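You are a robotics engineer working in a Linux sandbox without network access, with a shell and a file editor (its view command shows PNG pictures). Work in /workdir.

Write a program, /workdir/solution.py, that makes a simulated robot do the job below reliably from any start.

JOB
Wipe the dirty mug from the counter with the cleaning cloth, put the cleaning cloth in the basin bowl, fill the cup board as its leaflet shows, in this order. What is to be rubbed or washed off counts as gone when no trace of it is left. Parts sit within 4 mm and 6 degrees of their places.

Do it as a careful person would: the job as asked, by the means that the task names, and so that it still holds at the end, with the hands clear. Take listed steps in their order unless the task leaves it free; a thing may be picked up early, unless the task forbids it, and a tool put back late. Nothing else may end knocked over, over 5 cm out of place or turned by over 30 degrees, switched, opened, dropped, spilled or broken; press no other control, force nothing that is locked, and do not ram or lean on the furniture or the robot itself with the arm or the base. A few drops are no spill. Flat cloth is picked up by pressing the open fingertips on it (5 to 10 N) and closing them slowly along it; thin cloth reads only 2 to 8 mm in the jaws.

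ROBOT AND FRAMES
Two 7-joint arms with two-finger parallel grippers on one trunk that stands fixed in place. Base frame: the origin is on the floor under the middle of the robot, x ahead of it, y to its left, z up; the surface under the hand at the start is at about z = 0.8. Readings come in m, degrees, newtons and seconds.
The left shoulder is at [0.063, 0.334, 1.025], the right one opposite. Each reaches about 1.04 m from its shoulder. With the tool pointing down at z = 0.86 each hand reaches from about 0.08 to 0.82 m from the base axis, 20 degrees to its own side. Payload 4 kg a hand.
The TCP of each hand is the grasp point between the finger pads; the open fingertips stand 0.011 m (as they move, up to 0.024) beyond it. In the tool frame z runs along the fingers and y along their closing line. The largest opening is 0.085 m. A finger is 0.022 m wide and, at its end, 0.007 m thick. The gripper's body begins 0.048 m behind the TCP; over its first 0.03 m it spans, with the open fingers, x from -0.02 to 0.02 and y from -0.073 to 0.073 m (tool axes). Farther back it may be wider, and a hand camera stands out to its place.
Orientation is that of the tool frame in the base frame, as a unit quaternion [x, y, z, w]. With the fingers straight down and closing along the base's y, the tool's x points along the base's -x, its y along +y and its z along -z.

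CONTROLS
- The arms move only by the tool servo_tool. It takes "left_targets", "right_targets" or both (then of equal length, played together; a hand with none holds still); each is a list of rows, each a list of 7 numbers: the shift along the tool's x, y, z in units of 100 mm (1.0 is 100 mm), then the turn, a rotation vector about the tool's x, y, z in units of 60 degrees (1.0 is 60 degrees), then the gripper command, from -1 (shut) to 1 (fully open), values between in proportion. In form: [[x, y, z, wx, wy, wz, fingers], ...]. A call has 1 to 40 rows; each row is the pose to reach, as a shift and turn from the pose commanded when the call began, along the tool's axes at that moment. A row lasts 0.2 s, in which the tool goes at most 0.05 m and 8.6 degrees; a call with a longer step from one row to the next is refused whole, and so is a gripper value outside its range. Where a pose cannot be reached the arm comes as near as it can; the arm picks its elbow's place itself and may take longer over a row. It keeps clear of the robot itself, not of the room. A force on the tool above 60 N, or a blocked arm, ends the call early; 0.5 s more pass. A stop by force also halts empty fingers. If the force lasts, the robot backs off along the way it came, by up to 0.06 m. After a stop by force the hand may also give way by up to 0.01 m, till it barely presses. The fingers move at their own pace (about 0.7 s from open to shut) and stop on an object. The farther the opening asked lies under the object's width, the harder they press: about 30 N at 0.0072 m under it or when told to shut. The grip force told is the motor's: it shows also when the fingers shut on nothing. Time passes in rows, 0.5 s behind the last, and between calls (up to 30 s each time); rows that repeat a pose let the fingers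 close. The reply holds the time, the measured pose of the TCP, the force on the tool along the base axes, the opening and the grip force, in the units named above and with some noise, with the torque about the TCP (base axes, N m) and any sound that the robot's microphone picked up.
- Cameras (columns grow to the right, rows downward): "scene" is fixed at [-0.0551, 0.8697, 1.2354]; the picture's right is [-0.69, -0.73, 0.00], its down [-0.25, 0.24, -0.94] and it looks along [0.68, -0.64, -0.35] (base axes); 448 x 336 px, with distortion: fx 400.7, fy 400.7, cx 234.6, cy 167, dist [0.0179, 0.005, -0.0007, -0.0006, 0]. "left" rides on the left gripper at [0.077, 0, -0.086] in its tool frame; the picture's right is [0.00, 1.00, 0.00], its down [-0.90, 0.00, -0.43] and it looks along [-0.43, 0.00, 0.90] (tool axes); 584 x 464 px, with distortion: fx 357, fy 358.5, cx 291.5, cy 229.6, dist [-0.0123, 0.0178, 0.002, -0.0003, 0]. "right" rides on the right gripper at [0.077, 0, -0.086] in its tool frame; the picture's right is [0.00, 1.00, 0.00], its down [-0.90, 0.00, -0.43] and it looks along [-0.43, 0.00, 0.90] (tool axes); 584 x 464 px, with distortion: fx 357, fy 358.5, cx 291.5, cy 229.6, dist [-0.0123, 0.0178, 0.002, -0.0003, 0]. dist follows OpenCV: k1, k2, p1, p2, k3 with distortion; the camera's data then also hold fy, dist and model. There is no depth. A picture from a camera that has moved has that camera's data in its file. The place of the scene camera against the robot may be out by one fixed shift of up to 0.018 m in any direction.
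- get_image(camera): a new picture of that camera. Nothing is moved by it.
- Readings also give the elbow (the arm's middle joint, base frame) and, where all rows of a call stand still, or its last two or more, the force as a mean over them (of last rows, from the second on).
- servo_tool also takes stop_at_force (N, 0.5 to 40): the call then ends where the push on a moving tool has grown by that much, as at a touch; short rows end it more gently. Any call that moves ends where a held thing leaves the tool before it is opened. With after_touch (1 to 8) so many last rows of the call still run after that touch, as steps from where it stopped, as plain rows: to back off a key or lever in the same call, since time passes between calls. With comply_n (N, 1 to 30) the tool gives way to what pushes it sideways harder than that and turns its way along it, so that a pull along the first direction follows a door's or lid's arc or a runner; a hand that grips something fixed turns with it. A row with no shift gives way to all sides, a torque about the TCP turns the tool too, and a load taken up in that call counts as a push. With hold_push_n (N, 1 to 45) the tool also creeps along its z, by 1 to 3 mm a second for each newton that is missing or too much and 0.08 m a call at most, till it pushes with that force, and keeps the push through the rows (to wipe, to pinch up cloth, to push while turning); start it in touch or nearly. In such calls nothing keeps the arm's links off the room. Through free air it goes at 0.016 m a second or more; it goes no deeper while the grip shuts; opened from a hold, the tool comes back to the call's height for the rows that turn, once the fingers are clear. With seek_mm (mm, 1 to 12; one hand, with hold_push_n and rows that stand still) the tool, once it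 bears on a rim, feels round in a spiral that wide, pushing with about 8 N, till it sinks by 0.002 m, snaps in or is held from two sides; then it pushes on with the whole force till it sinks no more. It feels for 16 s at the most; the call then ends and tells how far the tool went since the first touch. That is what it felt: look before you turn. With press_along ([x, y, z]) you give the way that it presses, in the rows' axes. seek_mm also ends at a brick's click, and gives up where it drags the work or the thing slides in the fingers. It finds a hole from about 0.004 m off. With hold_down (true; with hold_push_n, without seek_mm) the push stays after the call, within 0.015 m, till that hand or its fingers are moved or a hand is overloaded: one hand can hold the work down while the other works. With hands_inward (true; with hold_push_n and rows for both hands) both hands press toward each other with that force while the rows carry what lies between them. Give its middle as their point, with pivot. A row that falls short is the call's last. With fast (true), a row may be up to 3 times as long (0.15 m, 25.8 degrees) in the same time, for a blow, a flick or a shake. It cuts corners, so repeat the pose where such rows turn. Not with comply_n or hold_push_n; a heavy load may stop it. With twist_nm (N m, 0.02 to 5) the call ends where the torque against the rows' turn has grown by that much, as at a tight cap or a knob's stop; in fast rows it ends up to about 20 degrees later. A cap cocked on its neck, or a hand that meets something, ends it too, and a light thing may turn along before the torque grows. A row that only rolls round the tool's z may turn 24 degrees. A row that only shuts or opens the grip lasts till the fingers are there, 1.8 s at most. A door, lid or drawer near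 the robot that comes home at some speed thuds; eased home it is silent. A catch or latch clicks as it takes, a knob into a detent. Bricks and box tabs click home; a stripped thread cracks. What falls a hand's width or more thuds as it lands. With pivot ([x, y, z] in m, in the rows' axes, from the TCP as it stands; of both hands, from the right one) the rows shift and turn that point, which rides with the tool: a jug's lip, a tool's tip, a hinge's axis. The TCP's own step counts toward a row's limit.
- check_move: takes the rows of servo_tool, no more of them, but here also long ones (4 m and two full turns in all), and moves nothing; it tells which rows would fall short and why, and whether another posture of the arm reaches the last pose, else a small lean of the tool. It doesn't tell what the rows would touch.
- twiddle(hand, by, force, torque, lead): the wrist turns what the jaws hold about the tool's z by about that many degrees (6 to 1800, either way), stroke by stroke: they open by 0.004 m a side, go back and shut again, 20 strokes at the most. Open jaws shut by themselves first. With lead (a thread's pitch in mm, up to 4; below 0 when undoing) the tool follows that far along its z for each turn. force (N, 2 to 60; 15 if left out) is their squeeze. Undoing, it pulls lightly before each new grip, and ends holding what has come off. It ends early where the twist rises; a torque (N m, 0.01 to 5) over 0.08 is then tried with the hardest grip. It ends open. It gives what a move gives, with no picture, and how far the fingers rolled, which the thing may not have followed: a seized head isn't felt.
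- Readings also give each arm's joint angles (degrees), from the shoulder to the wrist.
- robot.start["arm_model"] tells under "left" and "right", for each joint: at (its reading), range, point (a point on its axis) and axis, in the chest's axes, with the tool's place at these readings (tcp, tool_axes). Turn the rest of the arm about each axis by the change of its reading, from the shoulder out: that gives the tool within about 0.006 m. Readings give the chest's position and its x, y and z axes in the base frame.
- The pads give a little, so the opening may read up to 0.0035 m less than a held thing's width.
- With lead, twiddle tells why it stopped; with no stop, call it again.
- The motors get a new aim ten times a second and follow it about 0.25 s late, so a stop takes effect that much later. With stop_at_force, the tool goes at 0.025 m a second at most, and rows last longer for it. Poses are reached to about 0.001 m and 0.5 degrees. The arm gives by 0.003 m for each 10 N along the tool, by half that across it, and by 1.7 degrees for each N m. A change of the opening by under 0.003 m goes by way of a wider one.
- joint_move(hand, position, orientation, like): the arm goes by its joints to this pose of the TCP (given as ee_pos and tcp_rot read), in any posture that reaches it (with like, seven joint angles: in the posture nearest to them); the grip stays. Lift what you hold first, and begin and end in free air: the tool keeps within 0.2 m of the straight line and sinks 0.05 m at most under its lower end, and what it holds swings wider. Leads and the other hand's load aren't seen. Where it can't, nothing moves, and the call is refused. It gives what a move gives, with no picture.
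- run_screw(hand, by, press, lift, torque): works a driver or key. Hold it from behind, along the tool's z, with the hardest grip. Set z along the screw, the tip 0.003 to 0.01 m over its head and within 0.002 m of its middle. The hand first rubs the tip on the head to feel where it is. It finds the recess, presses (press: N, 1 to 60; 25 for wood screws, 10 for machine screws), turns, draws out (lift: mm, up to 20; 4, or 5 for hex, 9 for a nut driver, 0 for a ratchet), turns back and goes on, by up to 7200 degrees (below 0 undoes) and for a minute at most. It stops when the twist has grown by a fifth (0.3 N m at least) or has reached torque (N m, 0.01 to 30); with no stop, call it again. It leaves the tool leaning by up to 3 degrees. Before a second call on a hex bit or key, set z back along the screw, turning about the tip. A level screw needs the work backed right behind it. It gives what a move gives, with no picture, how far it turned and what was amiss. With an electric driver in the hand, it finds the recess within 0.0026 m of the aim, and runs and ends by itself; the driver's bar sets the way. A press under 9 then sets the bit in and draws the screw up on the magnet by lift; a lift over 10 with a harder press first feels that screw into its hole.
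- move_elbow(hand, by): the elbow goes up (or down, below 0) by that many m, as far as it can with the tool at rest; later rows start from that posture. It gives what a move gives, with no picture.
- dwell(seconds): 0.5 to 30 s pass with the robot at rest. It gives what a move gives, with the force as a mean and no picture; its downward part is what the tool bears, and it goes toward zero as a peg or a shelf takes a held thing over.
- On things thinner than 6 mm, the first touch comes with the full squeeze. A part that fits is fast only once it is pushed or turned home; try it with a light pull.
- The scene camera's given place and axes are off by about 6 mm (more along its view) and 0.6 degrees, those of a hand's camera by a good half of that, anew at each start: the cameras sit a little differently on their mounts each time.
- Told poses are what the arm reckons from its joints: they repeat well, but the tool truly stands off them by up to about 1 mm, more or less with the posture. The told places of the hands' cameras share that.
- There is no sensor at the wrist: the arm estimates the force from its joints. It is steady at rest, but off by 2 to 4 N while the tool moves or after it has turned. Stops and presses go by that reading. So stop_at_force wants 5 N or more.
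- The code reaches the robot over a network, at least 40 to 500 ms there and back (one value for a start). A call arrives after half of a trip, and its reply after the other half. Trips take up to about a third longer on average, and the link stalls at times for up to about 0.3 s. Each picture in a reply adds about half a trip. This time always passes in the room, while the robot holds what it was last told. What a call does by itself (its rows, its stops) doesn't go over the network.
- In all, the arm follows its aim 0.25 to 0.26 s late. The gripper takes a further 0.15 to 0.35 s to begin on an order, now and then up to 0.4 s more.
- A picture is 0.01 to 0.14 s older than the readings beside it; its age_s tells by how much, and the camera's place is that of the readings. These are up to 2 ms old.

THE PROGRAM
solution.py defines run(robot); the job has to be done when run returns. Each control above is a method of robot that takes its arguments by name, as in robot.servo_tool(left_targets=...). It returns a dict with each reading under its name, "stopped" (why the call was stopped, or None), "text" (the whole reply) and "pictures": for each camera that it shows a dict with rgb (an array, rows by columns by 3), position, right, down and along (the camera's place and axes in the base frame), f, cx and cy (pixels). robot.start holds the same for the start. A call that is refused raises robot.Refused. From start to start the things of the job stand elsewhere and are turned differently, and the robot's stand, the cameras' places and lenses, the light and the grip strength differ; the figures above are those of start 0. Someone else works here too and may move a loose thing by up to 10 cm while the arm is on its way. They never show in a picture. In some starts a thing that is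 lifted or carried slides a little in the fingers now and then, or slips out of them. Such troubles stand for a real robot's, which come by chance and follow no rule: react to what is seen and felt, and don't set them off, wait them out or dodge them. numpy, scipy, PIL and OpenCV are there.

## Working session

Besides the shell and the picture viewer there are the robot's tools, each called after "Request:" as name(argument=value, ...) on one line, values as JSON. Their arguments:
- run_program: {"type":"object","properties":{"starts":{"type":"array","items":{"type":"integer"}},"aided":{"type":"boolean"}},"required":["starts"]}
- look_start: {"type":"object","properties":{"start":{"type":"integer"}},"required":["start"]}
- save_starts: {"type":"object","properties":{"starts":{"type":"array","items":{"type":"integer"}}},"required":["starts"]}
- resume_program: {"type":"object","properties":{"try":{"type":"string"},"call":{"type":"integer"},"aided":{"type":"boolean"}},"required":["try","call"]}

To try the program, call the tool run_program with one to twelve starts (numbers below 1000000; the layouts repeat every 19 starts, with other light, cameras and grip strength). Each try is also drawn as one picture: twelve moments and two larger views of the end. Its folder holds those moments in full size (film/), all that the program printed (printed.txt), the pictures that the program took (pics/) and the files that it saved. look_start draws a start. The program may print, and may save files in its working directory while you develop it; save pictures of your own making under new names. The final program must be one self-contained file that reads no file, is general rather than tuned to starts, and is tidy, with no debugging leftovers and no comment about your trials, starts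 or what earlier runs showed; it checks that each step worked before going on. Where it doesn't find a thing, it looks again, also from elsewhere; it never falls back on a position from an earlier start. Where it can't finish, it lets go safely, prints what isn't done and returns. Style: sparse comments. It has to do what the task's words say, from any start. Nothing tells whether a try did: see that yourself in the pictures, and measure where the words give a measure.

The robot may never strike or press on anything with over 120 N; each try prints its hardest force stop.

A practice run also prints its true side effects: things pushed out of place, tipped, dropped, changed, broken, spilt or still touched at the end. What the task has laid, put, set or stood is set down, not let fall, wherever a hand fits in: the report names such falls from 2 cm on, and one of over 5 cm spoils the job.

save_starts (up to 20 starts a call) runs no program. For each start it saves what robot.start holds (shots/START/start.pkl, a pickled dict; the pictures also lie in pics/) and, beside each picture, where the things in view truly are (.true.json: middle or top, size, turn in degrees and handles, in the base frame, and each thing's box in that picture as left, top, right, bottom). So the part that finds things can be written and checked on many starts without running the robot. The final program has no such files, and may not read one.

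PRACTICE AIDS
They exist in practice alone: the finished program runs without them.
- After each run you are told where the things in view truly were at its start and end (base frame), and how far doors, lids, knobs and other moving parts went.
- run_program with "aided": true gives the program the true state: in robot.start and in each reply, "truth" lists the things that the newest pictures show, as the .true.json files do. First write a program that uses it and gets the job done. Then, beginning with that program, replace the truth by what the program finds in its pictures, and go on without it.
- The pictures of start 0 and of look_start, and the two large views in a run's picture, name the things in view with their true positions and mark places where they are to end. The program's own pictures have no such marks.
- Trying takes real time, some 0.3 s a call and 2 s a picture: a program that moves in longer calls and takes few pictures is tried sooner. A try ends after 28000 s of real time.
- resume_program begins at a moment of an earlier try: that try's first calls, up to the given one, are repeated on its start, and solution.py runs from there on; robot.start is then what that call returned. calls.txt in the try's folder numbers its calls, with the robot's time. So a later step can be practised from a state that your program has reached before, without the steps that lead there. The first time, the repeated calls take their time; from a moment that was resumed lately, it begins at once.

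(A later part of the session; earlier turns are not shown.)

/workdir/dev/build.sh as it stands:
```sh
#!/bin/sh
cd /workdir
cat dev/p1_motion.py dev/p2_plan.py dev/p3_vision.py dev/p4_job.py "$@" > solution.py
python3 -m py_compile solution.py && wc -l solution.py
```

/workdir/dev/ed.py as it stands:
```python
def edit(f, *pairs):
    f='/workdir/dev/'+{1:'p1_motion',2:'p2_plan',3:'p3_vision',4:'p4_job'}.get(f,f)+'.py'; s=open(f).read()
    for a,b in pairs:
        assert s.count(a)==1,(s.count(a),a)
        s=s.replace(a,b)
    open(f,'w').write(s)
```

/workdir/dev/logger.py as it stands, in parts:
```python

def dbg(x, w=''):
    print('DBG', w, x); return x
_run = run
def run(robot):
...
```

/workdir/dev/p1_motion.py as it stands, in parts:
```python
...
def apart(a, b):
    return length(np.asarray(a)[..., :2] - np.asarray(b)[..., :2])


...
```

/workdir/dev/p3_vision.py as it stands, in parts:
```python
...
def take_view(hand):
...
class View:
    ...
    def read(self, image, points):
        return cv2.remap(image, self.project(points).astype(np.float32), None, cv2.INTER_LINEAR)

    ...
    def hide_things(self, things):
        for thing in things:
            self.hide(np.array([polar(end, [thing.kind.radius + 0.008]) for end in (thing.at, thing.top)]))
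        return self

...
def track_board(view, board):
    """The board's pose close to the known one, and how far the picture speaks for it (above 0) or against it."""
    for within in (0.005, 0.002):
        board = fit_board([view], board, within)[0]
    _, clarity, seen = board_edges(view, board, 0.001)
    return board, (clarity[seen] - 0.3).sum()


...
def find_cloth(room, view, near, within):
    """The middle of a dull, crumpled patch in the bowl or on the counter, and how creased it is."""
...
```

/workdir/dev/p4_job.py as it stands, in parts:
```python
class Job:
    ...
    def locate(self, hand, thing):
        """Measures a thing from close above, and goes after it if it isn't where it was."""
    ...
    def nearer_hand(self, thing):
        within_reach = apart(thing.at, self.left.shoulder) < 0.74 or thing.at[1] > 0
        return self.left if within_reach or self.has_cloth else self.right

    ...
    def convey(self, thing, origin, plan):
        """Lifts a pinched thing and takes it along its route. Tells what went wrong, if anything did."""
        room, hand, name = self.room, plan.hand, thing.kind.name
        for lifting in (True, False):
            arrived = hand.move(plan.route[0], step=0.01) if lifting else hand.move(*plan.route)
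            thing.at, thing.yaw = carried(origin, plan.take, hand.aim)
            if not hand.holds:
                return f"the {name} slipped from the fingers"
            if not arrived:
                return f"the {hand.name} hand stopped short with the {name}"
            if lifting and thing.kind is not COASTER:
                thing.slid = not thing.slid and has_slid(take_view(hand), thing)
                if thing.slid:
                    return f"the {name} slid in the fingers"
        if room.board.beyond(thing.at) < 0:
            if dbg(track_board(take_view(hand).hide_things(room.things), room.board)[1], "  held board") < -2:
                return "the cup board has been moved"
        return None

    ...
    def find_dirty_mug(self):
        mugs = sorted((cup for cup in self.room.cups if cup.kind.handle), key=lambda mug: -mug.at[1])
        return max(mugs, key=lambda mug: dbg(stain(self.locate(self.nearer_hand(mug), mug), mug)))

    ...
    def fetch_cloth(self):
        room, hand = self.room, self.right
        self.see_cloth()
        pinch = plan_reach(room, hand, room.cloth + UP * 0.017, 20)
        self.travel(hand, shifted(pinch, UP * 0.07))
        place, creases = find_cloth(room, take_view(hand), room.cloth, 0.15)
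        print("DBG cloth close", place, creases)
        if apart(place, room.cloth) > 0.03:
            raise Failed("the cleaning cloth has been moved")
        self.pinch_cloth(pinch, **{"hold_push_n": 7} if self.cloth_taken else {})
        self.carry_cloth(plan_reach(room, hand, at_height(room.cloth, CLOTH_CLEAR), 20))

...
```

```bash
cd /workdir && python3 - <<'EOF'
exec(open('/workdir/dev/ed.py').read())
edit(4,
 ('''dbg(track_board(take_view(hand).hide_things(room.things), room.board)[1], "  held board") < -2''', '''track_board(take_view(hand).hide_things(room.things), room.board)[1] < -2'''),
 ('dbg(stain(self.locate(self.nearer_hand(mug), mug), mug))', 'stain(self.locate(self.nearer_hand(mug), mug), mug)'),
 ('''        place, creases = find_cloth(room, take_view(hand), room.cloth, 0.15)
        print("DBG cloth close", place, creases)
        if apart(place, room.cloth) > 0.03:''', '''        if apart(find_cloth(room, take_view(hand), room.cloth, 0.15)[0], room.cloth) > 0.03:'''))
s=open('dev/logger.py').read()
s=s.replace('''def dbg(x, w=''):
    print('DBG', w, x); return x
''','''def _spy(f, callers, label):
    import sys
    def g(*a, **k):
        r = f(*a, **k)
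        if callers is None or sys._getframe(1).f_code.co_name in callers: print('DBG', label, r)
        return r
    return g
stain = _spy(stain, None, 'stain'); track_board = _spy(track_board, ('convey',), '  held board'); find_cloth = _spy(find_cloth, ('fetch_cloth',), 'cloth close')
''')
open('dev/logger.py','w').write(s)
open('dev/build.sh','w').write('''#!/bin/sh
cd /workdir
if [ -n "$1" ]; then cat dev/p1_motion.py dev/p2_plan.py dev/p3_vision.py dev/p4_job.py "$@" > solution.py
else cat dev/p1_motion.py dev/p2_plan.py dev/p3_vision.py dev/p4_job.py | grep -v '"DBG' > solution.py; fi
python3 -m py_compile solution.py && wc -l solution.py
''')
EOF
dev/build.sh && grep -n -i "dbg" solution.py; python3 -m pyflakes solution.py 2>&1 | head; awk 'length>120' solution.py; dev/build.sh dev/logger.py; python3 dev/fake.py 4 2>&1 | grep -E "^(Trouble|Giving|Done|!!!!|Traceback|.*Error|peak|END|DBG (stain|  held|cloth close))"
```

```text
1313 solution.py
python3.13: No module named pyflakes
1368 solution.py
DBG stain -0.087308
DBG stain 0.6521811
DBG cloth close (array([ 0.786 , -0.4753,  0.815 ]), 0.66967946)
DBG stain 0.46949917
DBG stains [1.0, 0.46949917]
DBG stain -0.16632256
DBG stains [1.0, 0.46949917, -0.16632256]
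DBG stain -0.15652043
DBG stains [1.0, 0.46949917, -0.16632256, -0.15652043]
DBG   held board (Board(at=array([0.7035, 0.3073, 0.82  ]), yaw=-87.20579590377369), 25.305195376258343)
DBG   held board (Board(at=array([0.703 , 0.3083, 0.82  ]), yaw=-87.3398579932309), 33.446123700886965)
DBG   held board (Board(at=array([0.7032, 0.3072, 0.82  ]), yaw=-87.3053403119159), 17.66181420121342)
DBG   held board (Board(at=array([0.7027, 0.3082, 0.82  ]), yaw=-87.19194101910219), 12.449533944278958)
DBG   held board (Board(at=array([0.7031, 0.3079, 0.82  ]), yaw=-87.31022724874987), 25.19491408582777)
DBG   held board (Board(at=array([0.7044, 0.3074, 0.82  ]), yaw=-87.52916727563326), 12.11675341321039)
DBG   held board (Board(at=array([0.7035, 0.3071, 0.82  ]), yaw=-87.3059042770141), 7.396790247261524)
DBG   held board (Board(at=array([0.7013, 0.3079, 0.82  ]), yaw=-87.27994825007211), 10.071998308822511)
Done.
peak MB 285 cpu 97
END time 632 dirt 0 cloth True board 0.042 off [0.4, 1.1, 0.1, 0.7, 1.0, 1.0, 0.6, 0.6] left over ['']
```

Request:
run_program(starts=[2,40,42,45,47,48,50,52,55,57,60,63], aided=true)

```text
start 2: the program ran to its end; ended at 813 s after 358 calls; force stops 0; side effects: none; picture: runs/016_start2/film.png
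truly, at the start (base frame, m): cleaning cloth middle [0.735, -0.482, 0.815], its own corners [[0.678, -0.474, 0.822], [0.762, -0.496, 0.834], [0.795, -0.413, 0.804], [0.715, -0.407, 0.813]], 41% lying open; mug middle [0.338, -0.308, 0.844], turned -88.0 degrees; basin bowl top [0.845, -0.1, 0.828], turned -90.0 degrees; cup board middle [0.65, 0.279, 0.81], turned -87.0 degrees; steel coaster middle [0.359, 0.014, 0.812], turned 0.0 degrees; mug middle [0.371, -0.139, 0.844], turned -11.0 degrees; steel coaster middle [0.36, 0.128, 0.812], turned 0.0 degrees; steel coaster middle [0.36, 0.242, 0.812], turned 0.0 degrees; clear glass middle [0.405, -0.474, 0.843], turned 64.0 degrees; steel coaster middle [0.36, 0.356, 0.812], turned 0.0 degrees; smoked glass middle [0.484, -0.343, 0.844], turned -103.0 degrees; towel middle [0.647, -0.114, 0.841], its own corners [[0.559, 0.073, 0.809], [0.519, -0.288, 0.809], [0.756, -0.295, 0.834], [0.756, 0.069, 0.832]], 45% lying open; long tray middle [0.36, 0.185, 0.804], turned -90.0 degrees; pop-up plug middle [0.89, -0.1, 0.839], slid to -0.0 (shut 0.0, open 0.011)
truly, at the end (base frame, m): cleaning cloth middle [0.836, -0.192, 0.847], its own corners [[0.832, -0.217, 0.83], [0.818, -0.189, 0.835], [0.888, -0.209, 0.831], [0.818, -0.134, 0.833]], 29% lying open; mug middle [0.733, 0.22, 0.862], turned -87.0 degrees; basin bowl top [0.845, -0.1, 0.828], turned -90.0 degrees; cup board middle [0.65, 0.302, 0.81], turned -88.0 degrees; steel coaster middle [0.592, 0.368, 0.822], turned -1.0 degrees; mug middle [0.727, 0.354, 0.862], turned -89.0 degrees; steel coaster middle [0.598, 0.232, 0.822], turned -1.0 degrees; steel coaster middle [0.727, 0.374, 0.822], turned 1.0 degrees; clear glass middle [0.592, 0.367, 0.861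], turned 63.0 degrees; steel coaster middle [0.733, 0.238, 0.822], turned 31.0 degrees; smoked glass middle [0.596, 0.232, 0.862], turned -103.0 degrees; hairbrush middle [0.626, 0.513, 0.82], turned -42.0 degrees
truly, parts that move: pop-up plug slides from 0 (shut) to 11 (open) mm: -0 at the start, -0 to -0 on the way, -0 at the end; tap lever turns from 0 (shut) to 24 (open) degrees: -0 at the start, -0 to -0 on the way, -0 at the end; tap heat collar turns from -45 (shut) to 45 (open) degrees: -33 at the start, -33 to -33 on the way, -33 at the end; dish soap pump slides from 0 (shut) to 14 (open) mm: -0 at the start, -0 to -0 on the way, -0 at the end; hand wash pump slides from 0 (shut) to 14 (open) mm: -0 at the start, -0 to -0 on the way, -0 at the end
                                                                                                                                                                                                                                                                                                                                                                                                                                                                                                                                                                                                                                                                                                                                                                                                                                                                                                                                                                                                                                                                                                                                                                                                                                                                                                                                                                                                                                                                                                                                                                                                                                                                                         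                                                                                                                                                                                                                                                                                                                                                                                                                                                                                                                                                                                                                                                                                                                                                                                                                                                                                                         .

start 40: the program ran to its end; ended at 657 s after 285 calls; force stops 0; side effects: none; picture: runs/016_start40/film.png
truly, at the start (base frame, m): cleaning cloth middle [0.735, -0.482, 0.815], its own corners [[0.678, -0.474, 0.822], [0.762, -0.496, 0.834], [0.795, -0.413, 0.804], [0.715, -0.407, 0.813]], 41% lying open; mug middle [0.338, -0.308, 0.844], turned -88.0 degrees; basin bowl top [0.845, -0.1, 0.828], turned -90.0 degrees; cup board middle [0.65, 0.279, 0.81], turned -87.0 degrees; steel coaster middle [0.359, 0.014, 0.812], turned 0.0 degrees; mug middle [0.371, -0.139, 0.844], turned -11.0 degrees; steel coaster middle [0.36, 0.128, 0.812], turned 0.0 degrees; steel coaster middle [0.36, 0.242, 0.812], turned 0.0 degrees; clear glass middle [0.405, -0.474, 0.843], turned 64.0 degrees; steel coaster middle [0.36, 0.356, 0.812], turned 0.0 degrees; smoked glass middle [0.484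, -0.343, 0.844], turned -103.0 degrees; towel middle [0.647, -0.114, 0.841], its own corners [[0.559, 0.073, 0.809], [0.519, -0.288, 0.809], [0.756, -0.295, 0.834], [0.756, 0.069, 0.832]], 45% lying open; long tray middle [0.36, 0.185, 0.804], turned -90.0 degrees; pop-up plug middle [0.89, -0.1, 0.839], slid to -0.0 (shut 0.0, open 0.011); top right vanity drawer middle [0.5, -0.554, 0.678], slid to 0.0 (shut 0.0, open 0.465)
truly, at the end (base frame, m): cleaning cloth middle [0.839, -0.175, 0.846], its own corners [[0.793, -0.236, 0.834], [0.854, -0.272, 0.831], [0.845, -0.147, 0.831], [0.81, -0.154, 0.833]], 34% lying open; mug middle [0.733, 0.218, 0.862], turned -88.0 degrees; basin bowl top [0.845, -0.1, 0.828], turned -90.0 degrees; cup board middle [0.651, 0.301, 0.81], turned -87.0 degrees; steel coaster middle [0.592, 0.366, 0.822], turned 0.0 degrees; mug middle [0.727, 0.355, 0.862], turned -87.0 degrees; steel coaster middle [0.599, 0.23, 0.822], turned 2.0 degrees; steel coaster middle [0.726, 0.372, 0.822], turned -1.0 degrees; clear glass middle [0.593, 0.364, 0.861], turned 67.0 degrees; steel coaster middle [0.734, 0.238, 0.822], turned 31.0 degrees; smoked glass middle [0.598, 0.232, 0.862], turned -105.0 degrees; hairbrush middle [0.626, 0.513, 0.82], turned -42.0 degrees; top right vanity drawer middle [0.5, -0.554, 0.678], slid to 0.0 (shut 0.0, open 0.465)
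truly, parts that move: pop-up plug slides from 0 (shut) to 11 (open) mm: -0 at the start, -0 to -0 on the way, -0 at the end; top right vanity drawer slides from 0 (shut) to 465 (open) mm: 0 at the start, 0 to 0 on the way, 0 at the end; tap lever turns from 0 (shut) to 24 (open) degrees: -0 at the start, -0 to -0 on the way, -0 at the end; tap heat collar turns from -45 (shut) to 45 (open) degrees: -33 at the start, -33 to -33 on the way, -33 at the end; hand wash pump slides from 0 (shut) to 14 (open) mm: -0 at the start, -0 to -0 on the way, -0 at the end; top left vanity drawer slides from 0 (shut) to 465 (open) mm: 0 at the start, 0 to 0 on the way, 0 at the end; second left vanity drawer slides from 0 (shut) to 465 (open) mm: 0 at the start, 0 to 0 on the way, 0 at the end; second right vanity drawer slides from 0 (shut) to 465 (open) mm: 0 at the start, 0 to 0 on the way, 0 at the end
                                                                                                                                                                                                                                                                                                                                                                                                                                                                                                                                                                                                                                                                                                                                                                                                                                                                                                                                                                                                                                                                                                                                                                                                                                                                                                                                                                                                                                                                                                                                                      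                                                                                                                                                                                                                                                                                                                                                                                                                                                                                                                                                                                                                                                                                                                                                                                                                                                                                                                                                                                                                                            .

start 42: the program ran to its end; ended at 851 s after 350 calls; force stops 0; side effects: none; picture: runs/016_start42/film.png
truly, at the start (base frame, m): cleaning cloth middle [0.785, -0.482, 0.815], its own corners [[0.728, -0.474, 0.822], [0.812, -0.496, 0.834], [0.845, -0.413, 0.804], [0.765, -0.407, 0.813]], 41% lying open; mug middle [0.503, -0.315, 0.844], turned -96.0 degrees; basin bowl top [0.895, -0.1, 0.828], turned -90.0 degrees; cup board middle [0.72, 0.269, 0.81], turned -87.0 degrees; steel coaster middle [0.398, 0.042, 0.812], turned -1.0 degrees; mug middle [0.477, -0.145, 0.844], turned -114.0 degrees; steel coaster middle [0.4, 0.156, 0.812], turned -1.0 degrees; steel coaster middle [0.402, 0.27, 0.812], turned -1.0 degrees; clear glass middle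 [0.364, -0.584, 0.843], turned 132.0 degrees; steel coaster middle [0.401, 0.397, 0.812], turned -107.0 degrees; smoked glass middle [0.579, -0.476, 0.844], turned 67.0 degrees; towel middle [0.697, -0.114, 0.841], its own corners [[0.609, 0.073, 0.809], [0.569, -0.288, 0.809], [0.806, -0.295, 0.834], [0.806, 0.069, 0.832]], 45% lying open; long tray middle [0.401, 0.214, 0.804], turned -91.0 degrees
truly, at the end (base frame, m): cleaning cloth middle [0.895, -0.2, 0.846], its own corners [[0.893, -0.178, 0.83], [0.935, -0.197, 0.881], [0.951, -0.191, 0.831], [0.849, -0.176, 0.831]], 31% lying open; mug middle [0.782, 0.222, 0.862], turned -86.0 degrees; basin bowl top [0.895, -0.1, 0.828], turned -90.0 degrees; cup board middle [0.701, 0.304, 0.81], turned -88.0 degrees; steel coaster middle [0.643, 0.37, 0.822], turned -4.0 degrees; mug middle [0.779, 0.356, 0.862], turned -88.0 degrees; steel coaster middle [0.646, 0.236, 0.822], turned -2.0 degrees; steel coaster middle [0.777, 0.376, 0.822], turned 0.0 degrees; clear glass middle [0.643, 0.371, 0.861], turned 135.0 degrees; steel coaster middle [0.782, 0.24, 0.822], turned -92.0 degrees; smoked glass middle [0.649, 0.236, 0.862], turned 71.0 degrees; hairbrush middle [0.676, 0.513, 0.82], turned -42.0 degrees
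truly, parts that move: tap lever turns from 0 (shut) to 24 (open) degrees: -0 at the start, -0 to -0 on the way, -0 at the end; pop-up plug slides from 0 (shut) to 11 (open) mm: -0 at the start, -0 to -0 on the way, -0 at the end; tap heat collar turns from -45 (shut) to 45 (open) degrees: -33 at the start, -33 to -33 on the way, -33 at the end; top right vanity drawer slides from 0 (shut) to 465 (open) mm: 0 at the start, 0 to 0 on the way, 0 at the end; hand wash pump slides from 0 (shut) to 14 (open) mm: -0 at the start, -0 to -0 on the way, -0 at the end; top left vanity drawer slides from 0 (shut) to 465 (open) mm: 0 at the start, 0 to 0 on the way, 0 at the end; second right vanity drawer slides from 0 (shut) to 465 (open) mm: 0 at the start, 0 to 0 on the way, 0 at the end; second left vanity drawer slides from 0 (shut) to 465 (open) mm: 0 at the start, 0 to 0 on the way, 0 at the end
                                                                                                                                                                                                                                                                                                                                                                                                                                                                                                                                                                                                                                                                                                                                                                                                                                                                                                                                                                                                                                                                                                                                                                                                                                                                                                                                                                                                                                                                                                                                                      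                                                                                                                                                                                                                                                                                                                                                                                                                                                                                                                                                                                                                                                                                                                                                                                                                                                                                                                                                                                                                                            .

start 45: the program ran to its end; ended at 675 s after 297 calls; force stops 0; side effects: none; picture: runs/016_start45/film.png
truly, at the start (base frame, m): cleaning cloth middle [0.785, -0.332, 0.815], its own corners [[0.728, -0.324, 0.822], [0.812, -0.346, 0.834], [0.845, -0.263, 0.804], [0.765, -0.257, 0.813]], 41% lying open; mug middle [0.425, -0.17, 0.844], turned -179.0 degrees; basin bowl top [0.895, 0.05, 0.828], turned -90.0 degrees; cup board middle [0.72, 0.417, 0.81], turned -84.0 degrees; steel coaster middle [0.431, 0.124, 0.812], turned -6.0 degrees; mug middle [0.414, -0.022, 0.844], turned -169.0 degrees; steel coaster middle [0.443, 0.238, 0.812], turned -6.0 degrees; steel coaster middle [0.454, 0.351, 0.812], turned -6.0 degrees; clear glass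 middle [0.414, -0.361, 0.843], turned -162.0 degrees; steel coaster middle [0.466, 0.464, 0.812], turned -6.0 degrees; smoked glass middle [0.521, -0.278, 0.844], turned -6.0 degrees; long tray middle [0.449, 0.294, 0.804], turned -96.0 degrees; towel middle [0.697, 0.036, 0.841], its own corners [[0.609, 0.223, 0.809], [0.569, -0.138, 0.809], [0.806, -0.145, 0.834], [0.806, 0.219, 0.832]], 45% lying open
truly, at the end (base frame, m): cleaning cloth middle [0.905, -0.032, 0.846], its own corners [[0.912, -0.074, 0.831], [0.943, -0.131, 0.831], [0.962, -0.011, 0.832], [0.893, 0.013, 0.83]], 30% lying open; mug middle [0.779, 0.374, 0.862], turned -84.0 degrees; cup board middle [0.694, 0.451, 0.81], turned -85.0 degrees; steel coaster middle [0.633, 0.514, 0.822], turned -7.0 degrees; mug middle [0.767, 0.508, 0.862], turned -85.0 degrees; steel coaster middle [0.644, 0.379, 0.822], turned -5.0 degrees; steel coaster middle [0.766, 0.527, 0.822], turned -6.0 degrees; clear glass middle [0.632, 0.516, 0.861], turned -165.0 degrees; steel coaster middle [0.779, 0.392, 0.822], turned -7.0 degrees; smoked glass middle [0.644, 0.379, 0.862], turned -7.0 degrees; hairbrush middle [0.676, 0.663, 0.82], turned -42.0 degrees; long tray middle [0.449, 0.294, 0.804], turned -96.0 degrees
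truly, parts that move: dish soap pump slides from 0 (shut) to 14 (open) mm: -0 at the start, -0 to -0 on the way, -0 at the end; top right vanity drawer slides from 0 (shut) to 465 (open) mm: 0 at the start, 0 to 0 on the way, 0 at the end; top left vanity drawer slides from 0 (shut) to 465 (open) mm: 0 at the start, 0 to 0 on the way, 0 at the end; pop-up plug slides from 0 (shut) to 11 (open) mm: -0 at the start, -0 to -0 on the way, -0 at the end; tap lever turns from 0 (shut) to 24 (open) degrees: -0 at the start, -0 to -0 on the way, -0 at the end; tap heat collar turns from -45 (shut) to 45 (open) degrees: -33 at the start, -33 to -33 on the way, -33 at the end; second right vanity drawer slides from 0 (shut) to 465 (open) mm: 0 at the start, 0 to 0 on the way, 0 at the end; second left vanity drawer slides from 0 (shut) to 465 (open) mm: 0 at the start, 0 to 0 on the way, 0 at the end
                                                                                                                                                                                                                                                                                                                                                                                                                                                                                                                                                                                                                                                                                                                                                                                                                                                                                                                                                                                                                                                                                                                                                                                                                                                                                                                                                                                                                                                                                                                                                      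                                                                                                                                                                                                                                                                                                                                                                                                                                                                                                                                                                                                                                                                                                                                                                                                                                                                                                                                                                                                                                            .

start 47: the program ran to its end; ended at 690 s after 287 calls; force stops 0; side effects: none; picture: runs/016_start47/film.png
truly, at the start (base frame, m): cleaning cloth middle [0.785, -0.482, 0.815], its own corners [[0.728, -0.474, 0.822], [0.812, -0.496, 0.834], [0.845, -0.413, 0.804], [0.765, -0.407, 0.813]], 41% lying open; mug middle [0.408, -0.304, 0.844], turned 83.0 degrees; basin bowl top [0.895, -0.1, 0.828], turned -90.0 degrees; cup board middle [0.711, 0.274, 0.81], turned -91.0 degrees; steel coaster middle [0.468, 0.029, 0.812], turned -3.0 degrees; mug middle [0.472, -0.146, 0.844], turned -89.0 degrees; steel coaster middle [0.474, 0.143, 0.812], turned -3.0 degrees; steel coaster middle [0.481, 0.257, 0.812], turned -3.0 degrees; clear glass middle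 [0.454, -0.485, 0.843], turned -26.0 degrees; steel coaster middle [0.487, 0.37, 0.812], turned -3.0 degrees; smoked glass middle [0.573, -0.496, 0.844], turned -172.0 degrees; long tray middle [0.477, 0.2, 0.804], turned -93.0 degrees; towel middle [0.697, -0.114, 0.841], its own corners [[0.609, 0.073, 0.809], [0.569, -0.288, 0.809], [0.806, -0.295, 0.834], [0.806, 0.069, 0.832]], 45% lying open
truly, at the end (base frame, m): cleaning cloth middle [0.892, -0.192, 0.846], its own corners [[0.839, -0.208, 0.831], [0.911, -0.29, 0.833], [0.898, -0.169, 0.831], [0.88, -0.177, 0.831]], 34% lying open; mug middle [0.784, 0.22, 0.862], turned -92.0 degrees; basin bowl top [0.895, -0.1, 0.828], turned -90.0 degrees; cup board middle [0.708, 0.308, 0.81], turned -91.0 degrees; steel coaster middle [0.651, 0.242, 0.822], turned -3.0 degrees; mug middle [0.788, 0.355, 0.862], turned -91.0 degrees; steel coaster middle [0.653, 0.376, 0.822], turned -3.0 degrees; steel coaster middle [0.786, 0.24, 0.822], turned -4.0 degrees; clear glass middle [0.652, 0.377, 0.861], turned -30.0 degrees; steel coaster middle [0.788, 0.375, 0.822], turned -4.0 degrees; smoked glass middle [0.65, 0.242, 0.862], turned -175.0 degrees; hairbrush middle [0.676, 0.513, 0.82], turned -42.0 degrees
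truly, parts that move: tap lever turns from 0 (shut) to 24 (open) degrees: -0 at the start, -0 to -0 on the way, -0 at the end; pop-up plug slides from 0 (shut) to 11 (open) mm: -0 at the start, -0 to -0 on the way, -0 at the end; tap heat collar turns from -45 (shut) to 45 (open) degrees: -33 at the start, -33 to -33 on the way, -33 at the end; top left vanity drawer slides from 0 (shut) to 465 (open) mm: 0 at the start, 0 to 0 on the way, 0 at the end; second left vanity drawer slides from 0 (shut) to 465 (open) mm: 0 at the start, 0 to 0 on the way, 0 at the end; third left vanity drawer slides from 0 (shut) to 465 (open) mm: 0 at the start, 0 to 0 on the way, 0 at the end
                                                                                                                                                                                                                                                                                                                                                                                                                                                                                                                                                                                                                                                                                                                                                                                                                                                                                                                                                                                                                                                                                                                                                                                                                                                                                                                                                                                                                                                                                                                                                                                                                                                                                                                                                                                  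                                                                                                                                                                                                                                                                                                                                                                                                                                                                                                                                                                                                                                                                                                                                                                                                                .

start 48: the program ran to its end; ended at 786 s after 297 calls; force stops 0; side effects: none; picture: runs/016_start48/film.png
truly, at the start (base frame, m): cleaning cloth middle [0.735, -0.432, 0.815], its own corners [[0.678, -0.424, 0.822], [0.762, -0.446, 0.834], [0.795, -0.363, 0.804], [0.715, -0.357, 0.813]], 41% lying open; mug middle [0.364, -0.291, 0.844], turned 60.0 degrees; basin bowl top [0.845, -0.05, 0.828], turned -90.0 degrees; cup board middle [0.65, 0.346, 0.81], turned -94.0 degrees; steel coaster middle [0.349, 0.073, 0.812], turned -9.0 degrees; mug middle [0.345, -0.099, 0.844], turned -90.0 degrees; steel coaster middle [0.366, 0.185, 0.812], turned -9.0 degrees; steel coaster middle [0.384, 0.298, 0.812], turned -9.0 degrees; clear glass middle [0.397, -0.515, 0.843], turned 42.0 degrees; steel coaster middle [0.401, 0.423, 0.812], turned -20.0 degrees; smoked glass middle [0.507, -0.364, 0.844], turned -87.0 degrees; towel middle [0.647, -0.064, 0.841],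 its own corners [[0.559, 0.123, 0.809], [0.519, -0.238, 0.809], [0.756, -0.245, 0.834], [0.756, 0.119, 0.832]], 45% lying open; long tray middle [0.375, 0.242, 0.804], turned -99.0 degrees; pop-up plug middle [0.89, -0.05, 0.839], slid to -0.0 (shut 0.0, open 0.011)
truly, at the end (base frame, m): cleaning cloth middle [0.842, -0.118, 0.848], its own corners [[0.824, -0.14, 0.83], [0.876, -0.177, 0.863], [0.931, -0.148, 0.835], [0.772, -0.055, 0.831]], 26% lying open; mug middle [0.722, 0.274, 0.862], turned -96.0 degrees; basin bowl top [0.845, -0.05, 0.828], turned -90.0 degrees; cup board middle [0.65, 0.365, 0.81], turned -94.0 degrees; steel coaster middle [0.591, 0.302, 0.822], turned -8.0 degrees; mug middle [0.733, 0.409, 0.862], turned -94.0 degrees; steel coaster middle [0.6, 0.437, 0.822], turned -7.0 degrees; steel coaster middle [0.724, 0.293, 0.822], turned 0.0 degrees; clear glass middle [0.601, 0.436, 0.861], turned 37.0 degrees; steel coaster middle [0.734, 0.427, 0.822], turned -21.0 degrees; smoked glass middle [0.59, 0.301, 0.862], turned -90.0 degrees; hairbrush middle [0.626, 0.563, 0.82], turned -42.0 degrees
truly, parts that move: pop-up plug slides from 0 (shut) to 11 (open) mm: -0 at the start, -0 to -0 on the way, -0 at the end; tap lever turns from 0 (shut) to 24 (open) degrees: -0 at the start, -0 to -0 on the way, -0 at the end; tap heat collar turns from -45 (shut) to 45 (open) degrees: -33 at the start, -33 to -33 on the way, -33 at the end; dish soap pump slides from 0 (shut) to 14 (open) mm: -0 at the start, -0 to -0 on the way, -0 at the end; hand wash pump slides from 0 (shut) to 14 (open) mm: -0 at the start, -0 to -0 on the way, -0 at the end; top left vanity drawer slides from 0 (shut) to 465 (open) mm: 0 at the start, 0 to 0 on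 the way, 0 at the end
                                                                                                                                                                                                                                                                                                                                                                                                                                                                                                                                                                                                                                                                                                                                                                                                                                                                                                                                                                                                                                                                                                                                                                                                                                                                                                                                                                                                                                                                                                                                                                                                                                                                                                                                                                                                                                                                                                                                                                                                                                                                                                                                                                                                                                                                                                                                                                                                                                                                         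                                                                                                                         .

start 50: the program ran to its end; ended at 633 s after 264 calls; force stops 0; side effects: none; picture: runs/016_start50/film.png
truly, at the start (base frame, m): cleaning cloth middle [0.735, -0.382, 0.815], its own corners [[0.678, -0.374, 0.822], [0.762, -0.396, 0.834], [0.796, -0.313, 0.804], [0.715, -0.307, 0.813]], 41% lying open; mug middle [0.371, -0.206, 0.844], turned -117.0 degrees; basin bowl top [0.845, 0.0, 0.828], turned -90.0 degrees; cup board middle [0.647, 0.382, 0.81], turned -83.0 degrees; steel coaster middle [0.353, 0.14, 0.812], turned -8.0 degrees; mug middle [0.432, -0.041, 0.844], turned -25.0 degrees; steel coaster middle [0.369, 0.252, 0.812], turned -8.0 degrees; steel coaster middle [0.385, 0.365, 0.812], turned -8.0 degrees; clear glass middle [0.434, -0.404, 0.843], turned -55.0 degrees; steel coaster middle [0.401, 0.478, 0.812], turned -8.0 degrees; smoked glass middle [0.523, -0.278, 0.844], turned 175.0 degrees; towel middle [0.647, -0.014, 0.841], its own corners [[0.559, 0.173, 0.809], [0.519, -0.188, 0.809], [0.756, -0.195, 0.834], [0.756, 0.169, 0.832]], 45% lying open; long tray middle [0.377, 0.309, 0.804], turned -98.0 degrees
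truly, at the end (base frame, m): cleaning cloth middle [0.84, -0.069, 0.848], its own corners [[0.836, -0.082, 0.831], [0.884, -0.141, 0.839], [0.942, -0.074, 0.832], [0.809, -0.024, 0.832]], 27% lying open; mug middle [0.733, 0.322, 0.862], turned -84.0 degrees; basin bowl top [0.845, 0.0, 0.828], turned -90.0 degrees; cup board middle [0.647, 0.399, 0.81], turned -84.0 degrees; steel coaster middle [0.585, 0.459, 0.822], turned -8.0 degrees; mug middle [0.72, 0.454, 0.862], turned -84.0 degrees; steel coaster middle [0.598, 0.326, 0.822], turned -9.0 degrees; steel coaster middle [0.719, 0.474, 0.822], turned 6.0 degrees; clear glass middle [0.584, 0.461, 0.861], turned -57.0 degrees; steel coaster middle [0.734, 0.34, 0.822], turned -8.0 degrees; smoked glass middle [0.599, 0.327, 0.862], turned 174.0 degrees; hairbrush middle [0.626, 0.613, 0.82], turned -42.0 degrees; long tray middle [0.377, 0.309, 0.804], turned -98.0 degrees
truly, parts that move: tap lever turns from 0 (shut) to 24 (open) degrees: -0 at the start, -0 to -0 on the way, -0 at the end; tap heat collar turns from -45 (shut) to 45 (open) degrees: -33 at the start, -33 to -33 on the way, -33 at the end; pop-up plug slides from 0 (shut) to 11 (open) mm: -0 at the start, -0 to -0 on the way, -0 at the end; dish soap pump slides from 0 (shut) to 14 (open) mm: -0 at the start, -0 to -0 on the way, -0 at the end; top right vanity drawer slides from 0 (shut) to 465 (open) mm: 0 at the start, 0 to 0 on the way, 0 at the end; top left vanity drawer slides from 0 (shut) to 465 (open) mm: 0 at the start, 0 to 0 on the way, 0 at the end; second right vanity drawer slides from 0 (shut) to 465 (open) mm: 0 at the start, 0 to 0 on the way, 0 at the end; hand wash pump slides from 0 (shut) to 14 (open) mm: -0 at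 the start, -0 to -0 on the way, -0 at the end
                                                                                                                                                                                                                                                                                                                                                                                                                                                                                                                                                                                                                                                                                                                                                                                                                                                                                                                                                                                                                                                                                                                                                                                                                                                                                                                                                                                                                                                                                                                                                                                                                                                                                                                                                                                                                                                                                                                                                                                                                                                                                                                                                                                                                                                                                                                                                                                                                                                 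                                                                                                                                                 .

start 52: the program ran to its end; ended at 725 s after 298 calls; force stops 0; side effects: none; picture: runs/016_start52/film.png
truly, at the start (base frame, m): cleaning cloth middle [0.735, -0.382, 0.815], its own corners [[0.678, -0.374, 0.822], [0.762, -0.396, 0.834], [0.795, -0.313, 0.804], [0.715, -0.307, 0.813]], 41% lying open; mug middle [0.347, -0.206, 0.844], turned -172.0 degrees; basin bowl top [0.845, 0.0, 0.828], turned -90.0 degrees; cup board middle [0.682, 0.381, 0.81], turned -87.0 degrees; steel coaster middle [0.468, -0.017, 0.808], turned 172.0 degrees; mug middle [0.306, -0.03, 0.844], turned -137.0 degrees; steel coaster middle [0.436, 0.201, 0.812], turned -142.0 degrees; steel coaster middle [0.432, 0.416, 0.812], turned -1.0 degrees; clear glass middle [0.341, -0.379, 0.843], turned 141.0 degrees; steel coaster middle [0.433, 0.53, 0.812], turned -1.0 degrees; smoked glass middle [0.513, -0.29, 0.844], turned -87.0 degrees; towel middle [0.647, -0.014, 0.841], its own corners [[0.559, 0.173, 0.809], [0.519, -0.188, 0.809], [0.756, -0.195, 0.834], [0.756, 0.169, 0.832]], 45% lying open; long tray middle [0.431, 0.359, 0.804], turned -91.0 degrees
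truly, at the end (base frame, m): cleaning cloth middle [0.847, -0.092, 0.847], its own corners [[0.833, -0.061, 0.831], [0.859, -0.123, 0.887], [0.942, -0.087, 0.832], [0.821, -0.076, 0.835]], 28% lying open; mug middle [0.763, 0.319, 0.862], turned -88.0 degrees; basin bowl top [0.845, 0.0, 0.828], turned -90.0 degrees; cup board middle [0.682, 0.4, 0.81], turned -87.0 degrees; steel coaster middle [0.623, 0.466, 0.822], turned 171.0 degrees; mug middle [0.758, 0.453, 0.862], turned -88.0 degrees; steel coaster middle [0.631, 0.33, 0.822], turned -141.0 degrees; steel coaster middle [0.758, 0.472, 0.822], turned -1.0 degrees; clear glass middle [0.623, 0.466, 0.861], turned 139.0 degrees; steel coaster middle [0.765, 0.337, 0.822], turned -3.0 degrees; smoked glass middle [0.629, 0.331, 0.862], turned -89.0 degrees; hairbrush middle [0.626, 0.613, 0.82], turned -42.0 degrees; long tray middle [0.431, 0.359, 0.804], turned -91.0 degrees
truly, parts that move: tap lever turns from 0 (shut) to 24 (open) degrees: -0 at the start, -0 to -0 on the way, -0 at the end; tap heat collar turns from -45 (shut) to 45 (open) degrees: -33 at the start, -33 to -33 on the way, -33 at the end; dish soap pump slides from 0 (shut) to 14 (open) mm: -0 at the start, -0 to -0 on the way, -0 at the end; hand wash pump slides from 0 (shut) to 14 (open) mm: -0 at the start, -0 to -0 on the way, -0 at the end; pop-up plug slides from 0 (shut) to 11 (open) mm: -0 at the start, -0 to -0 on the way, -0 at the end
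                                                                                                                                                                                                                                                                                                                                                                                                                                                                                                                                                                                                                                                                                                                                                                                                                                                                                                                                                                                                                                                                                                                                                                                                                                                                                                                                                                                                                                                                                                                                                                                                                                                                                                                                                                                                                                                                                                                                                                                                                                                                                                                                                                                                                                                                                                                                                                                                                                                                                                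                                                                                                  .

start 55: the program ran to its end; ended at 778 s after 346 calls; force stops 0; side effects: none; picture: runs/016_start55/film.png
truly, at the start (base frame, m): cleaning cloth middle [0.735, -0.432, 0.815], its own corners [[0.678, -0.424, 0.822], [0.762, -0.446, 0.834], [0.795, -0.363, 0.804], [0.715, -0.357, 0.813]], 41% lying open; mug middle [0.331, -0.258, 0.844], turned -95.0 degrees; basin bowl top [0.845, -0.05, 0.828], turned -90.0 degrees; cup board middle [0.62, 0.325, 0.81], turned -87.0 degrees; steel coaster middle [0.369, 0.04, 0.812], turned 0.0 degrees; mug middle [0.392, -0.11, 0.844], turned 13.0 degrees; steel coaster middle [0.369, 0.154, 0.812], turned 0.0 degrees; steel coaster middle [0.369, 0.268, 0.812], turned 0.0 degrees; clear glass middle [0.349, -0.483, 0.843], turned -74.0 degrees; steel coaster middle [0.369, 0.382, 0.812], turned 0.0 degrees; smoked glass middle [0.523, -0.512, 0.844], turned -32.0 degrees; towel middle [0.647, -0.064, 0.841], its own corners [[0.559, 0.123, 0.809], [0.519, -0.238, 0.809], [0.756, -0.245, 0.834], [0.756, 0.119, 0.832]], 45% lying open; long tray middle [0.369, 0.211, 0.804], turned -90.0 degrees
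truly, at the end (base frame, m): cleaning cloth middle [0.844, -0.155, 0.847], its own corners [[0.831, -0.124, 0.832], [0.876, -0.154, 0.889], [0.871, -0.129, 0.871], [0.799, -0.134, 0.832]], 29% lying open; mug middle [0.704, 0.274, 0.862], turned -88.0 degrees; basin bowl top [0.845, -0.05, 0.828], turned -90.0 degrees; cup board middle [0.62, 0.354, 0.81], turned -87.0 degrees; steel coaster middle [0.562, 0.42, 0.822], turned -1.0 degrees; mug middle [0.696, 0.409, 0.862], turned -86.0 degrees; steel coaster middle [0.569, 0.284, 0.822], turned -1.0 degrees; steel coaster middle [0.696, 0.428, 0.822], turned 5.0 degrees; clear glass middle [0.56, 0.419, 0.861], turned -74.0 degrees; steel coaster middle [0.705, 0.292, 0.822], turned 2.0 degrees; smoked glass middle [0.569, 0.285, 0.862], turned -33.0 degrees; hairbrush middle [0.626, 0.563, 0.82], turned -42.0 degrees
truly, parts that move: tap lever turns from 0 (shut) to 24 (open) degrees: -0 at the start, -0 to -0 on the way, -0 at the end; tap heat collar turns from -45 (shut) to 45 (open) degrees: -33 at the start, -33 to -33 on the way, -33 at the end; pop-up plug slides from 0 (shut) to 11 (open) mm: -0 at the start, -0 to -0 on the way, -0 at the end; dish soap pump slides from 0 (shut) to 14 (open) mm: -0 at the start, -0 to -0 on the way, -0 at the end; hand wash pump slides from 0 (shut) to 14 (open) mm: -0 at the start, -0 to -0 on the way, -0 at the end
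                                                                                                                                                                                                                                                                                                                                                                                                                                                                                                                                                                                                                                                                                                                                                                                                                                                                                                                                                                                                                                                                                                                                                                                                                                                                                                                                                                                                                                                                                                                                                                                                                                                                                                                                                                                                                                                                                                                                                                                                                                                                                                                                                                                                                                                                                                                                                                                                                                                                                                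                                                                                                  .

start 57: the program ran to its end; ended at 708 s after 305 calls; force stops 0; side effects: none; picture: runs/016_start57/film.png
truly, at the start (base frame, m): cleaning cloth middle [0.735, -0.382, 0.815], its own corners [[0.678, -0.374, 0.822], [0.762, -0.396, 0.834], [0.795, -0.313, 0.804], [0.715, -0.307, 0.813]], 41% lying open; mug middle [0.442, -0.179, 0.844], turned -88.0 degrees; basin bowl top [0.845, 0.0, 0.828], turned -90.0 degrees; cup board middle [0.613, 0.404, 0.81], turned -90.0 degrees; steel coaster middle [0.386, 0.116, 0.812], turned -1.0 degrees; mug middle [0.403, -0.045, 0.844], turned 177.0 degrees; steel coaster middle [0.387, 0.23, 0.812], turned -1.0 degrees; steel coaster middle [0.389, 0.344, 0.812], turned -1.0 degrees; clear glass middle [0.405, -0.314, 0.843], turned 171.0 degrees; steel coaster middle [0.391, 0.458, 0.812], turned -1.0 degrees; smoked glass middle [0.529, -0.342, 0.844], turned 130.0 degrees; long tray middle [0.388, 0.287, 0.804], turned -91.0 degrees; towel middle [0.647, -0.014, 0.841], its own corners [[0.559, 0.173, 0.809], [0.519, -0.188, 0.809], [0.756, -0.195, 0.834], [0.756, 0.169, 0.832]], 45% lying open
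truly, at the end (base frame, m): cleaning cloth middle [0.838, -0.085, 0.846], its own corners [[0.826, -0.114, 0.831], [0.882, -0.115, 0.876], [0.959, -0.08, 0.836], [0.819, -0.052, 0.831]], 32% lying open; mug middle [0.69, 0.319, 0.862], turned -89.0 degrees; cup board middle [0.613, 0.406, 0.81], turned -91.0 degrees; steel coaster middle [0.555, 0.339, 0.822], turned -2.0 degrees; mug middle [0.691, 0.453, 0.862], turned -92.0 degrees; steel coaster middle [0.557, 0.475, 0.822], turned -3.0 degrees; steel coaster middle [0.691, 0.337, 0.822], turned -1.0 degrees; clear glass middle [0.557, 0.475, 0.861], turned 167.0 degrees; steel coaster middle [0.692, 0.473, 0.822], turned -3.0 degrees; smoked glass middle [0.555, 0.338, 0.862], turned 115.0 degrees; hairbrush middle [0.626, 0.613, 0.82], turned -42.0 degrees; long tray middle [0.388, 0.287, 0.804], turned -91.0 degrees
truly, parts that move: tap lever turns from 0 (shut) to 24 (open) degrees: -0 at the start, -0 to -0 on the way, -0 at the end; tap heat collar turns from -45 (shut) to 45 (open) degrees: -33 at the start, -33 to -33 on the way, -33 at the end; pop-up plug slides from 0 (shut) to 11 (open) mm: -0 at the start, -0 to -0 on the way, -0 at the end; dish soap pump slides from 0 (shut) to 14 (open) mm: -0 at the start, -0 to -0 on the way, -0 at the end; top right vanity drawer slides from 0 (shut) to 465 (open) mm: 0 at the start, 0 to 0 on the way, 0 at the end; top left vanity drawer slides from 0 (shut) to 465 (open) mm: 0 at the start, 0 to 0 on the way, 0 at the end; second left vanity drawer slides from 0 (shut) to 465 (open) mm: 0 at the start, 0 to 0 on the way, 0 at the end; hand wash pump slides from 0 (shut) to 14 (open) mm: -0 at the start, -0 to -0 on the way, -0 at the end
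                                                                                                                                                                                                                                                                                                                                                                                                                                                                                                                                                                                                                                                                                                                                                                                                                                                                                                                                                                                                                                                                                                                                                                                                                                                                                                                                                                                                                                                                                                                                                                                                                                                                                                                                                                                                                                                                                                                                                                                                                                                                                                                                                                                                                                                                                                                                                                                                                                                                                                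                                                                                                  .

start 60: the program ran to its end; ended at 690 s after 268 calls; force stops 0; side effects: none; picture: runs/016_start60/film.png
truly, at the start (base frame, m): cleaning cloth middle [0.685, -0.332, 0.815], its own corners [[0.628, -0.324, 0.822], [0.712, -0.346, 0.834], [0.745, -0.263, 0.804], [0.665, -0.257, 0.813]], 41% lying open; mug middle [0.375, -0.209, 0.844], turned 12.0 degrees; basin bowl top [0.795, 0.05, 0.828], turned -90.0 degrees; cup board middle [0.587, 0.433, 0.81], turned 93.0 degrees; steel coaster middle [0.352, 0.225, 0.812], turned 36.0 degrees; mug middle [0.39, -0.007, 0.844], turned -128.0 degrees; steel coaster middle [0.328, 0.345, 0.812], turned 5.0 degrees; steel coaster middle [0.317, 0.458, 0.812], turned 5.0 degrees; clear glass middle [0.325, -0.41, 0.843], turned -85.0 degrees; steel coaster middle [0.306, 0.572, 0.812], turned 5.0 degrees; smoked glass middle [0.439, -0.417, 0.844], turned 35.0 degrees; towel middle [0.597, 0.036, 0.841], its own corners [[0.509, 0.223, 0.809], [0.469, -0.138, 0.809], [0.706, -0.145, 0.834], [0.706, 0.219, 0.832]], 45% lying open; pop-up plug middle [0.84, 0.05, 0.839], slid to -0.0 (shut 0.0, open 0.011); tap lever middle [0.965, 0.067, 1.103], turned to -0.0 degrees (shut 0.0, open 24.0)
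truly, at the end (base frame, m): cleaning cloth middle [0.788, -0.013, 0.85], its own corners [[0.77, -0.033, 0.831], [0.789, -0.052, 0.881], [0.879, -0.046, 0.831], [0.774, 0.029, 0.837]], 23% lying open; mug middle [0.503, 0.514, 0.862], turned 92.0 degrees; cup board middle [0.587, 0.433, 0.81], turned 93.0 degrees; steel coaster middle [0.505, 0.498, 0.822], turned 35.0 degrees; mug middle [0.511, 0.379, 0.862], turned 93.0 degrees; steel coaster middle [0.512, 0.362, 0.822], turned 4.0 degrees; steel coaster middle [0.639, 0.504, 0.822], turned 6.0 degrees; clear glass middle [0.646, 0.369, 0.861], turned -88.0 degrees; steel coaster middle [0.646, 0.369, 0.822], turned 5.0 degrees; smoked glass middle [0.639, 0.504, 0.862], turned 38.0 degrees; hairbrush middle [0.576, 0.663, 0.82], turned -42.0 degrees; long tray middle [0.322, 0.402, 0.804], turned -85.0 degrees; dish soap pump middle [0.839, -0.558, 0.968], slid to -0.0 (shut 0.0, open 0.014); top left vanity drawer middle [0.45, 0.51, 0.678], slid to 0.0 (shut 0.0, open 0.465)
truly, parts that move: pop-up plug slides from 0 (shut) to 11 (open) mm: -0 at the start, -0 to -0 on the way, -0 at the end; tap lever turns from 0 (shut) to 24 (open) degrees: -0 at the start, -0 to -0 on the way, -0 at the end; top left vanity drawer slides from 0 (shut) to 465 (open) mm: 0 at the start, 0 to 0 on the way, 0 at the end; tap heat collar turns from -45 (shut) to 45 (open) degrees: -33 at the start, -33 to -33 on the way, -33 at the end; top right vanity drawer slides from 0 (shut) to 465 (open) mm: 0 at the start, 0 to 0 on the way, 0 at the end; hand wash pump slides from 0 (shut) to 14 (open) mm: -0 at the start, -0 to -0 on the way, -0 at the end; second left vanity drawer slides from 0 (shut) to 465 (open) mm: 0 at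 the start, 0 to 0 on the way, 0 at the end; second right vanity drawer slides from 0 (shut) to 465 (open) mm: 0 at the start, 0 to 0 on the way, 0 at the end
                                                                                                                                                                                                                                                                                                                                                                                                                                                                                                                                                                                                                                                                                                                                                                                                                                                                                                                                                                                                                                                                                                                                                                                                                                                                                                                                                                                                                                                                                                                                                                                                                                                                                                                                                                                                                                                                                                                                                                                                                                                                                                                                                                                                                                                                                                                                 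                                                                                                                                                                                                                                                                 .

start 63: the program ran to its end; ended at 798 s after 304 calls; force stops 0; side effects: none; picture: runs/016_start63/film.png
truly, at the start (base frame, m): cleaning cloth middle [0.785, -0.482, 0.815], its own corners [[0.728, -0.474, 0.822], [0.812, -0.496, 0.834], [0.845, -0.413, 0.804], [0.765, -0.407, 0.813]], 41% lying open; mug middle [0.439, -0.354, 0.844], turned 12.0 degrees; basin bowl top [0.895, -0.1, 0.828], turned -90.0 degrees; cup board middle [0.69, 0.261, 0.81], turned -75.0 degrees; steel coaster middle [0.397, -0.002, 0.812], turned 1.0 degrees; mug middle [0.448, -0.143, 0.844], turned -175.0 degrees; steel coaster middle [0.395, 0.112, 0.812], turned 1.0 degrees; steel coaster middle [0.392, 0.226, 0.812], turned 1.0 degrees; clear glass middle [0.454, -0.48, 0.843], turned -47.0 degrees; steel coaster middle [0.376, 0.35, 0.812], turned 108.0 degrees; smoked glass middle [0.579, -0.412, 0.844], turned -72.0 degrees; towel middle [0.697, -0.114, 0.841], its own corners [[0.609, 0.073, 0.809], [0.569, -0.288, 0.809], [0.806, -0.295, 0.834], [0.806, 0.069, 0.832]], 45% lying open; long tray middle [0.393, 0.169, 0.804], turned -89.0 degrees
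truly, at the end (base frame, m): cleaning cloth middle [0.895, -0.186, 0.846], its own corners [[0.872, -0.23, 0.83], [0.921, -0.207, 0.895], [0.945, -0.179, 0.83], [0.861, -0.152, 0.831]], 30% lying open; mug middle [0.788, 0.217, 0.862], turned -75.0 degrees; basin bowl top [0.895, -0.1, 0.828], turned -90.0 degrees; cup board middle [0.69, 0.28, 0.81], turned -75.0 degrees; steel coaster middle [0.619, 0.331, 0.822], turned 1.0 degrees; mug middle [0.752, 0.346, 0.862], turned -77.0 degrees; steel coaster middle [0.652, 0.2, 0.822], turned 2.0 degrees; steel coaster middle [0.749, 0.365, 0.822], turned 2.0 degrees; clear glass middle [0.619, 0.33, 0.861], turned -50.0 degrees; steel coaster middle [0.783, 0.234, 0.822], turned 160.0 degrees; smoked glass middle [0.653, 0.199, 0.862], turned -71.0 degrees; hairbrush middle [0.676, 0.513, 0.82], turned -42.0 degrees
truly, parts that move: tap lever turns from 0 (shut) to 24 (open) degrees: -0 at the start, -0 to -0 on the way, -0 at the end; pop-up plug slides from 0 (shut) to 11 (open) mm: -0 at the start, -0 to -0 on the way, -0 at the end; tap heat collar turns from -45 (shut) to 45 (open) degrees: -33 at the start, -33 to -33 on the way, -33 at the end; dish soap pump slides from 0 (shut) to 14 (open) mm: -0 at the start, -0 to -0 on the way, -0 at the end; top right vanity drawer slides from 0 (shut) to 465 (open) mm: 0 at the start, 0 to 0 on the way, 0 at the end; hand wash pump slides from 0 (shut) to 14 (open) mm: -0 at the start, -0 to -0 on the way, -0 at the end; top left vanity drawer slides from 0 (shut) to 465 (open) mm: 0 at the start, 0 to 0 on the way, 0 at the end; second right vanity drawer slides from 0 (shut) to 465 (open) mm: 0 at the start, 0 to 0 on the way, 0 at the end
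                                                                                                                                                                                                                                                                                                                                                                                                                                                                                                                                                                                                                                                                                                                                                                                                                                                                                                                                                                                                                                                                                                                                                                                                                                                                                                                                                                                                                                                                                                                                                                                                                                                                                                                                                                                                                                                                                                                                                                                                                                                                                                                                                                                                                                                                                                                                                                                                                                                                                                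                                                                                                  .
```

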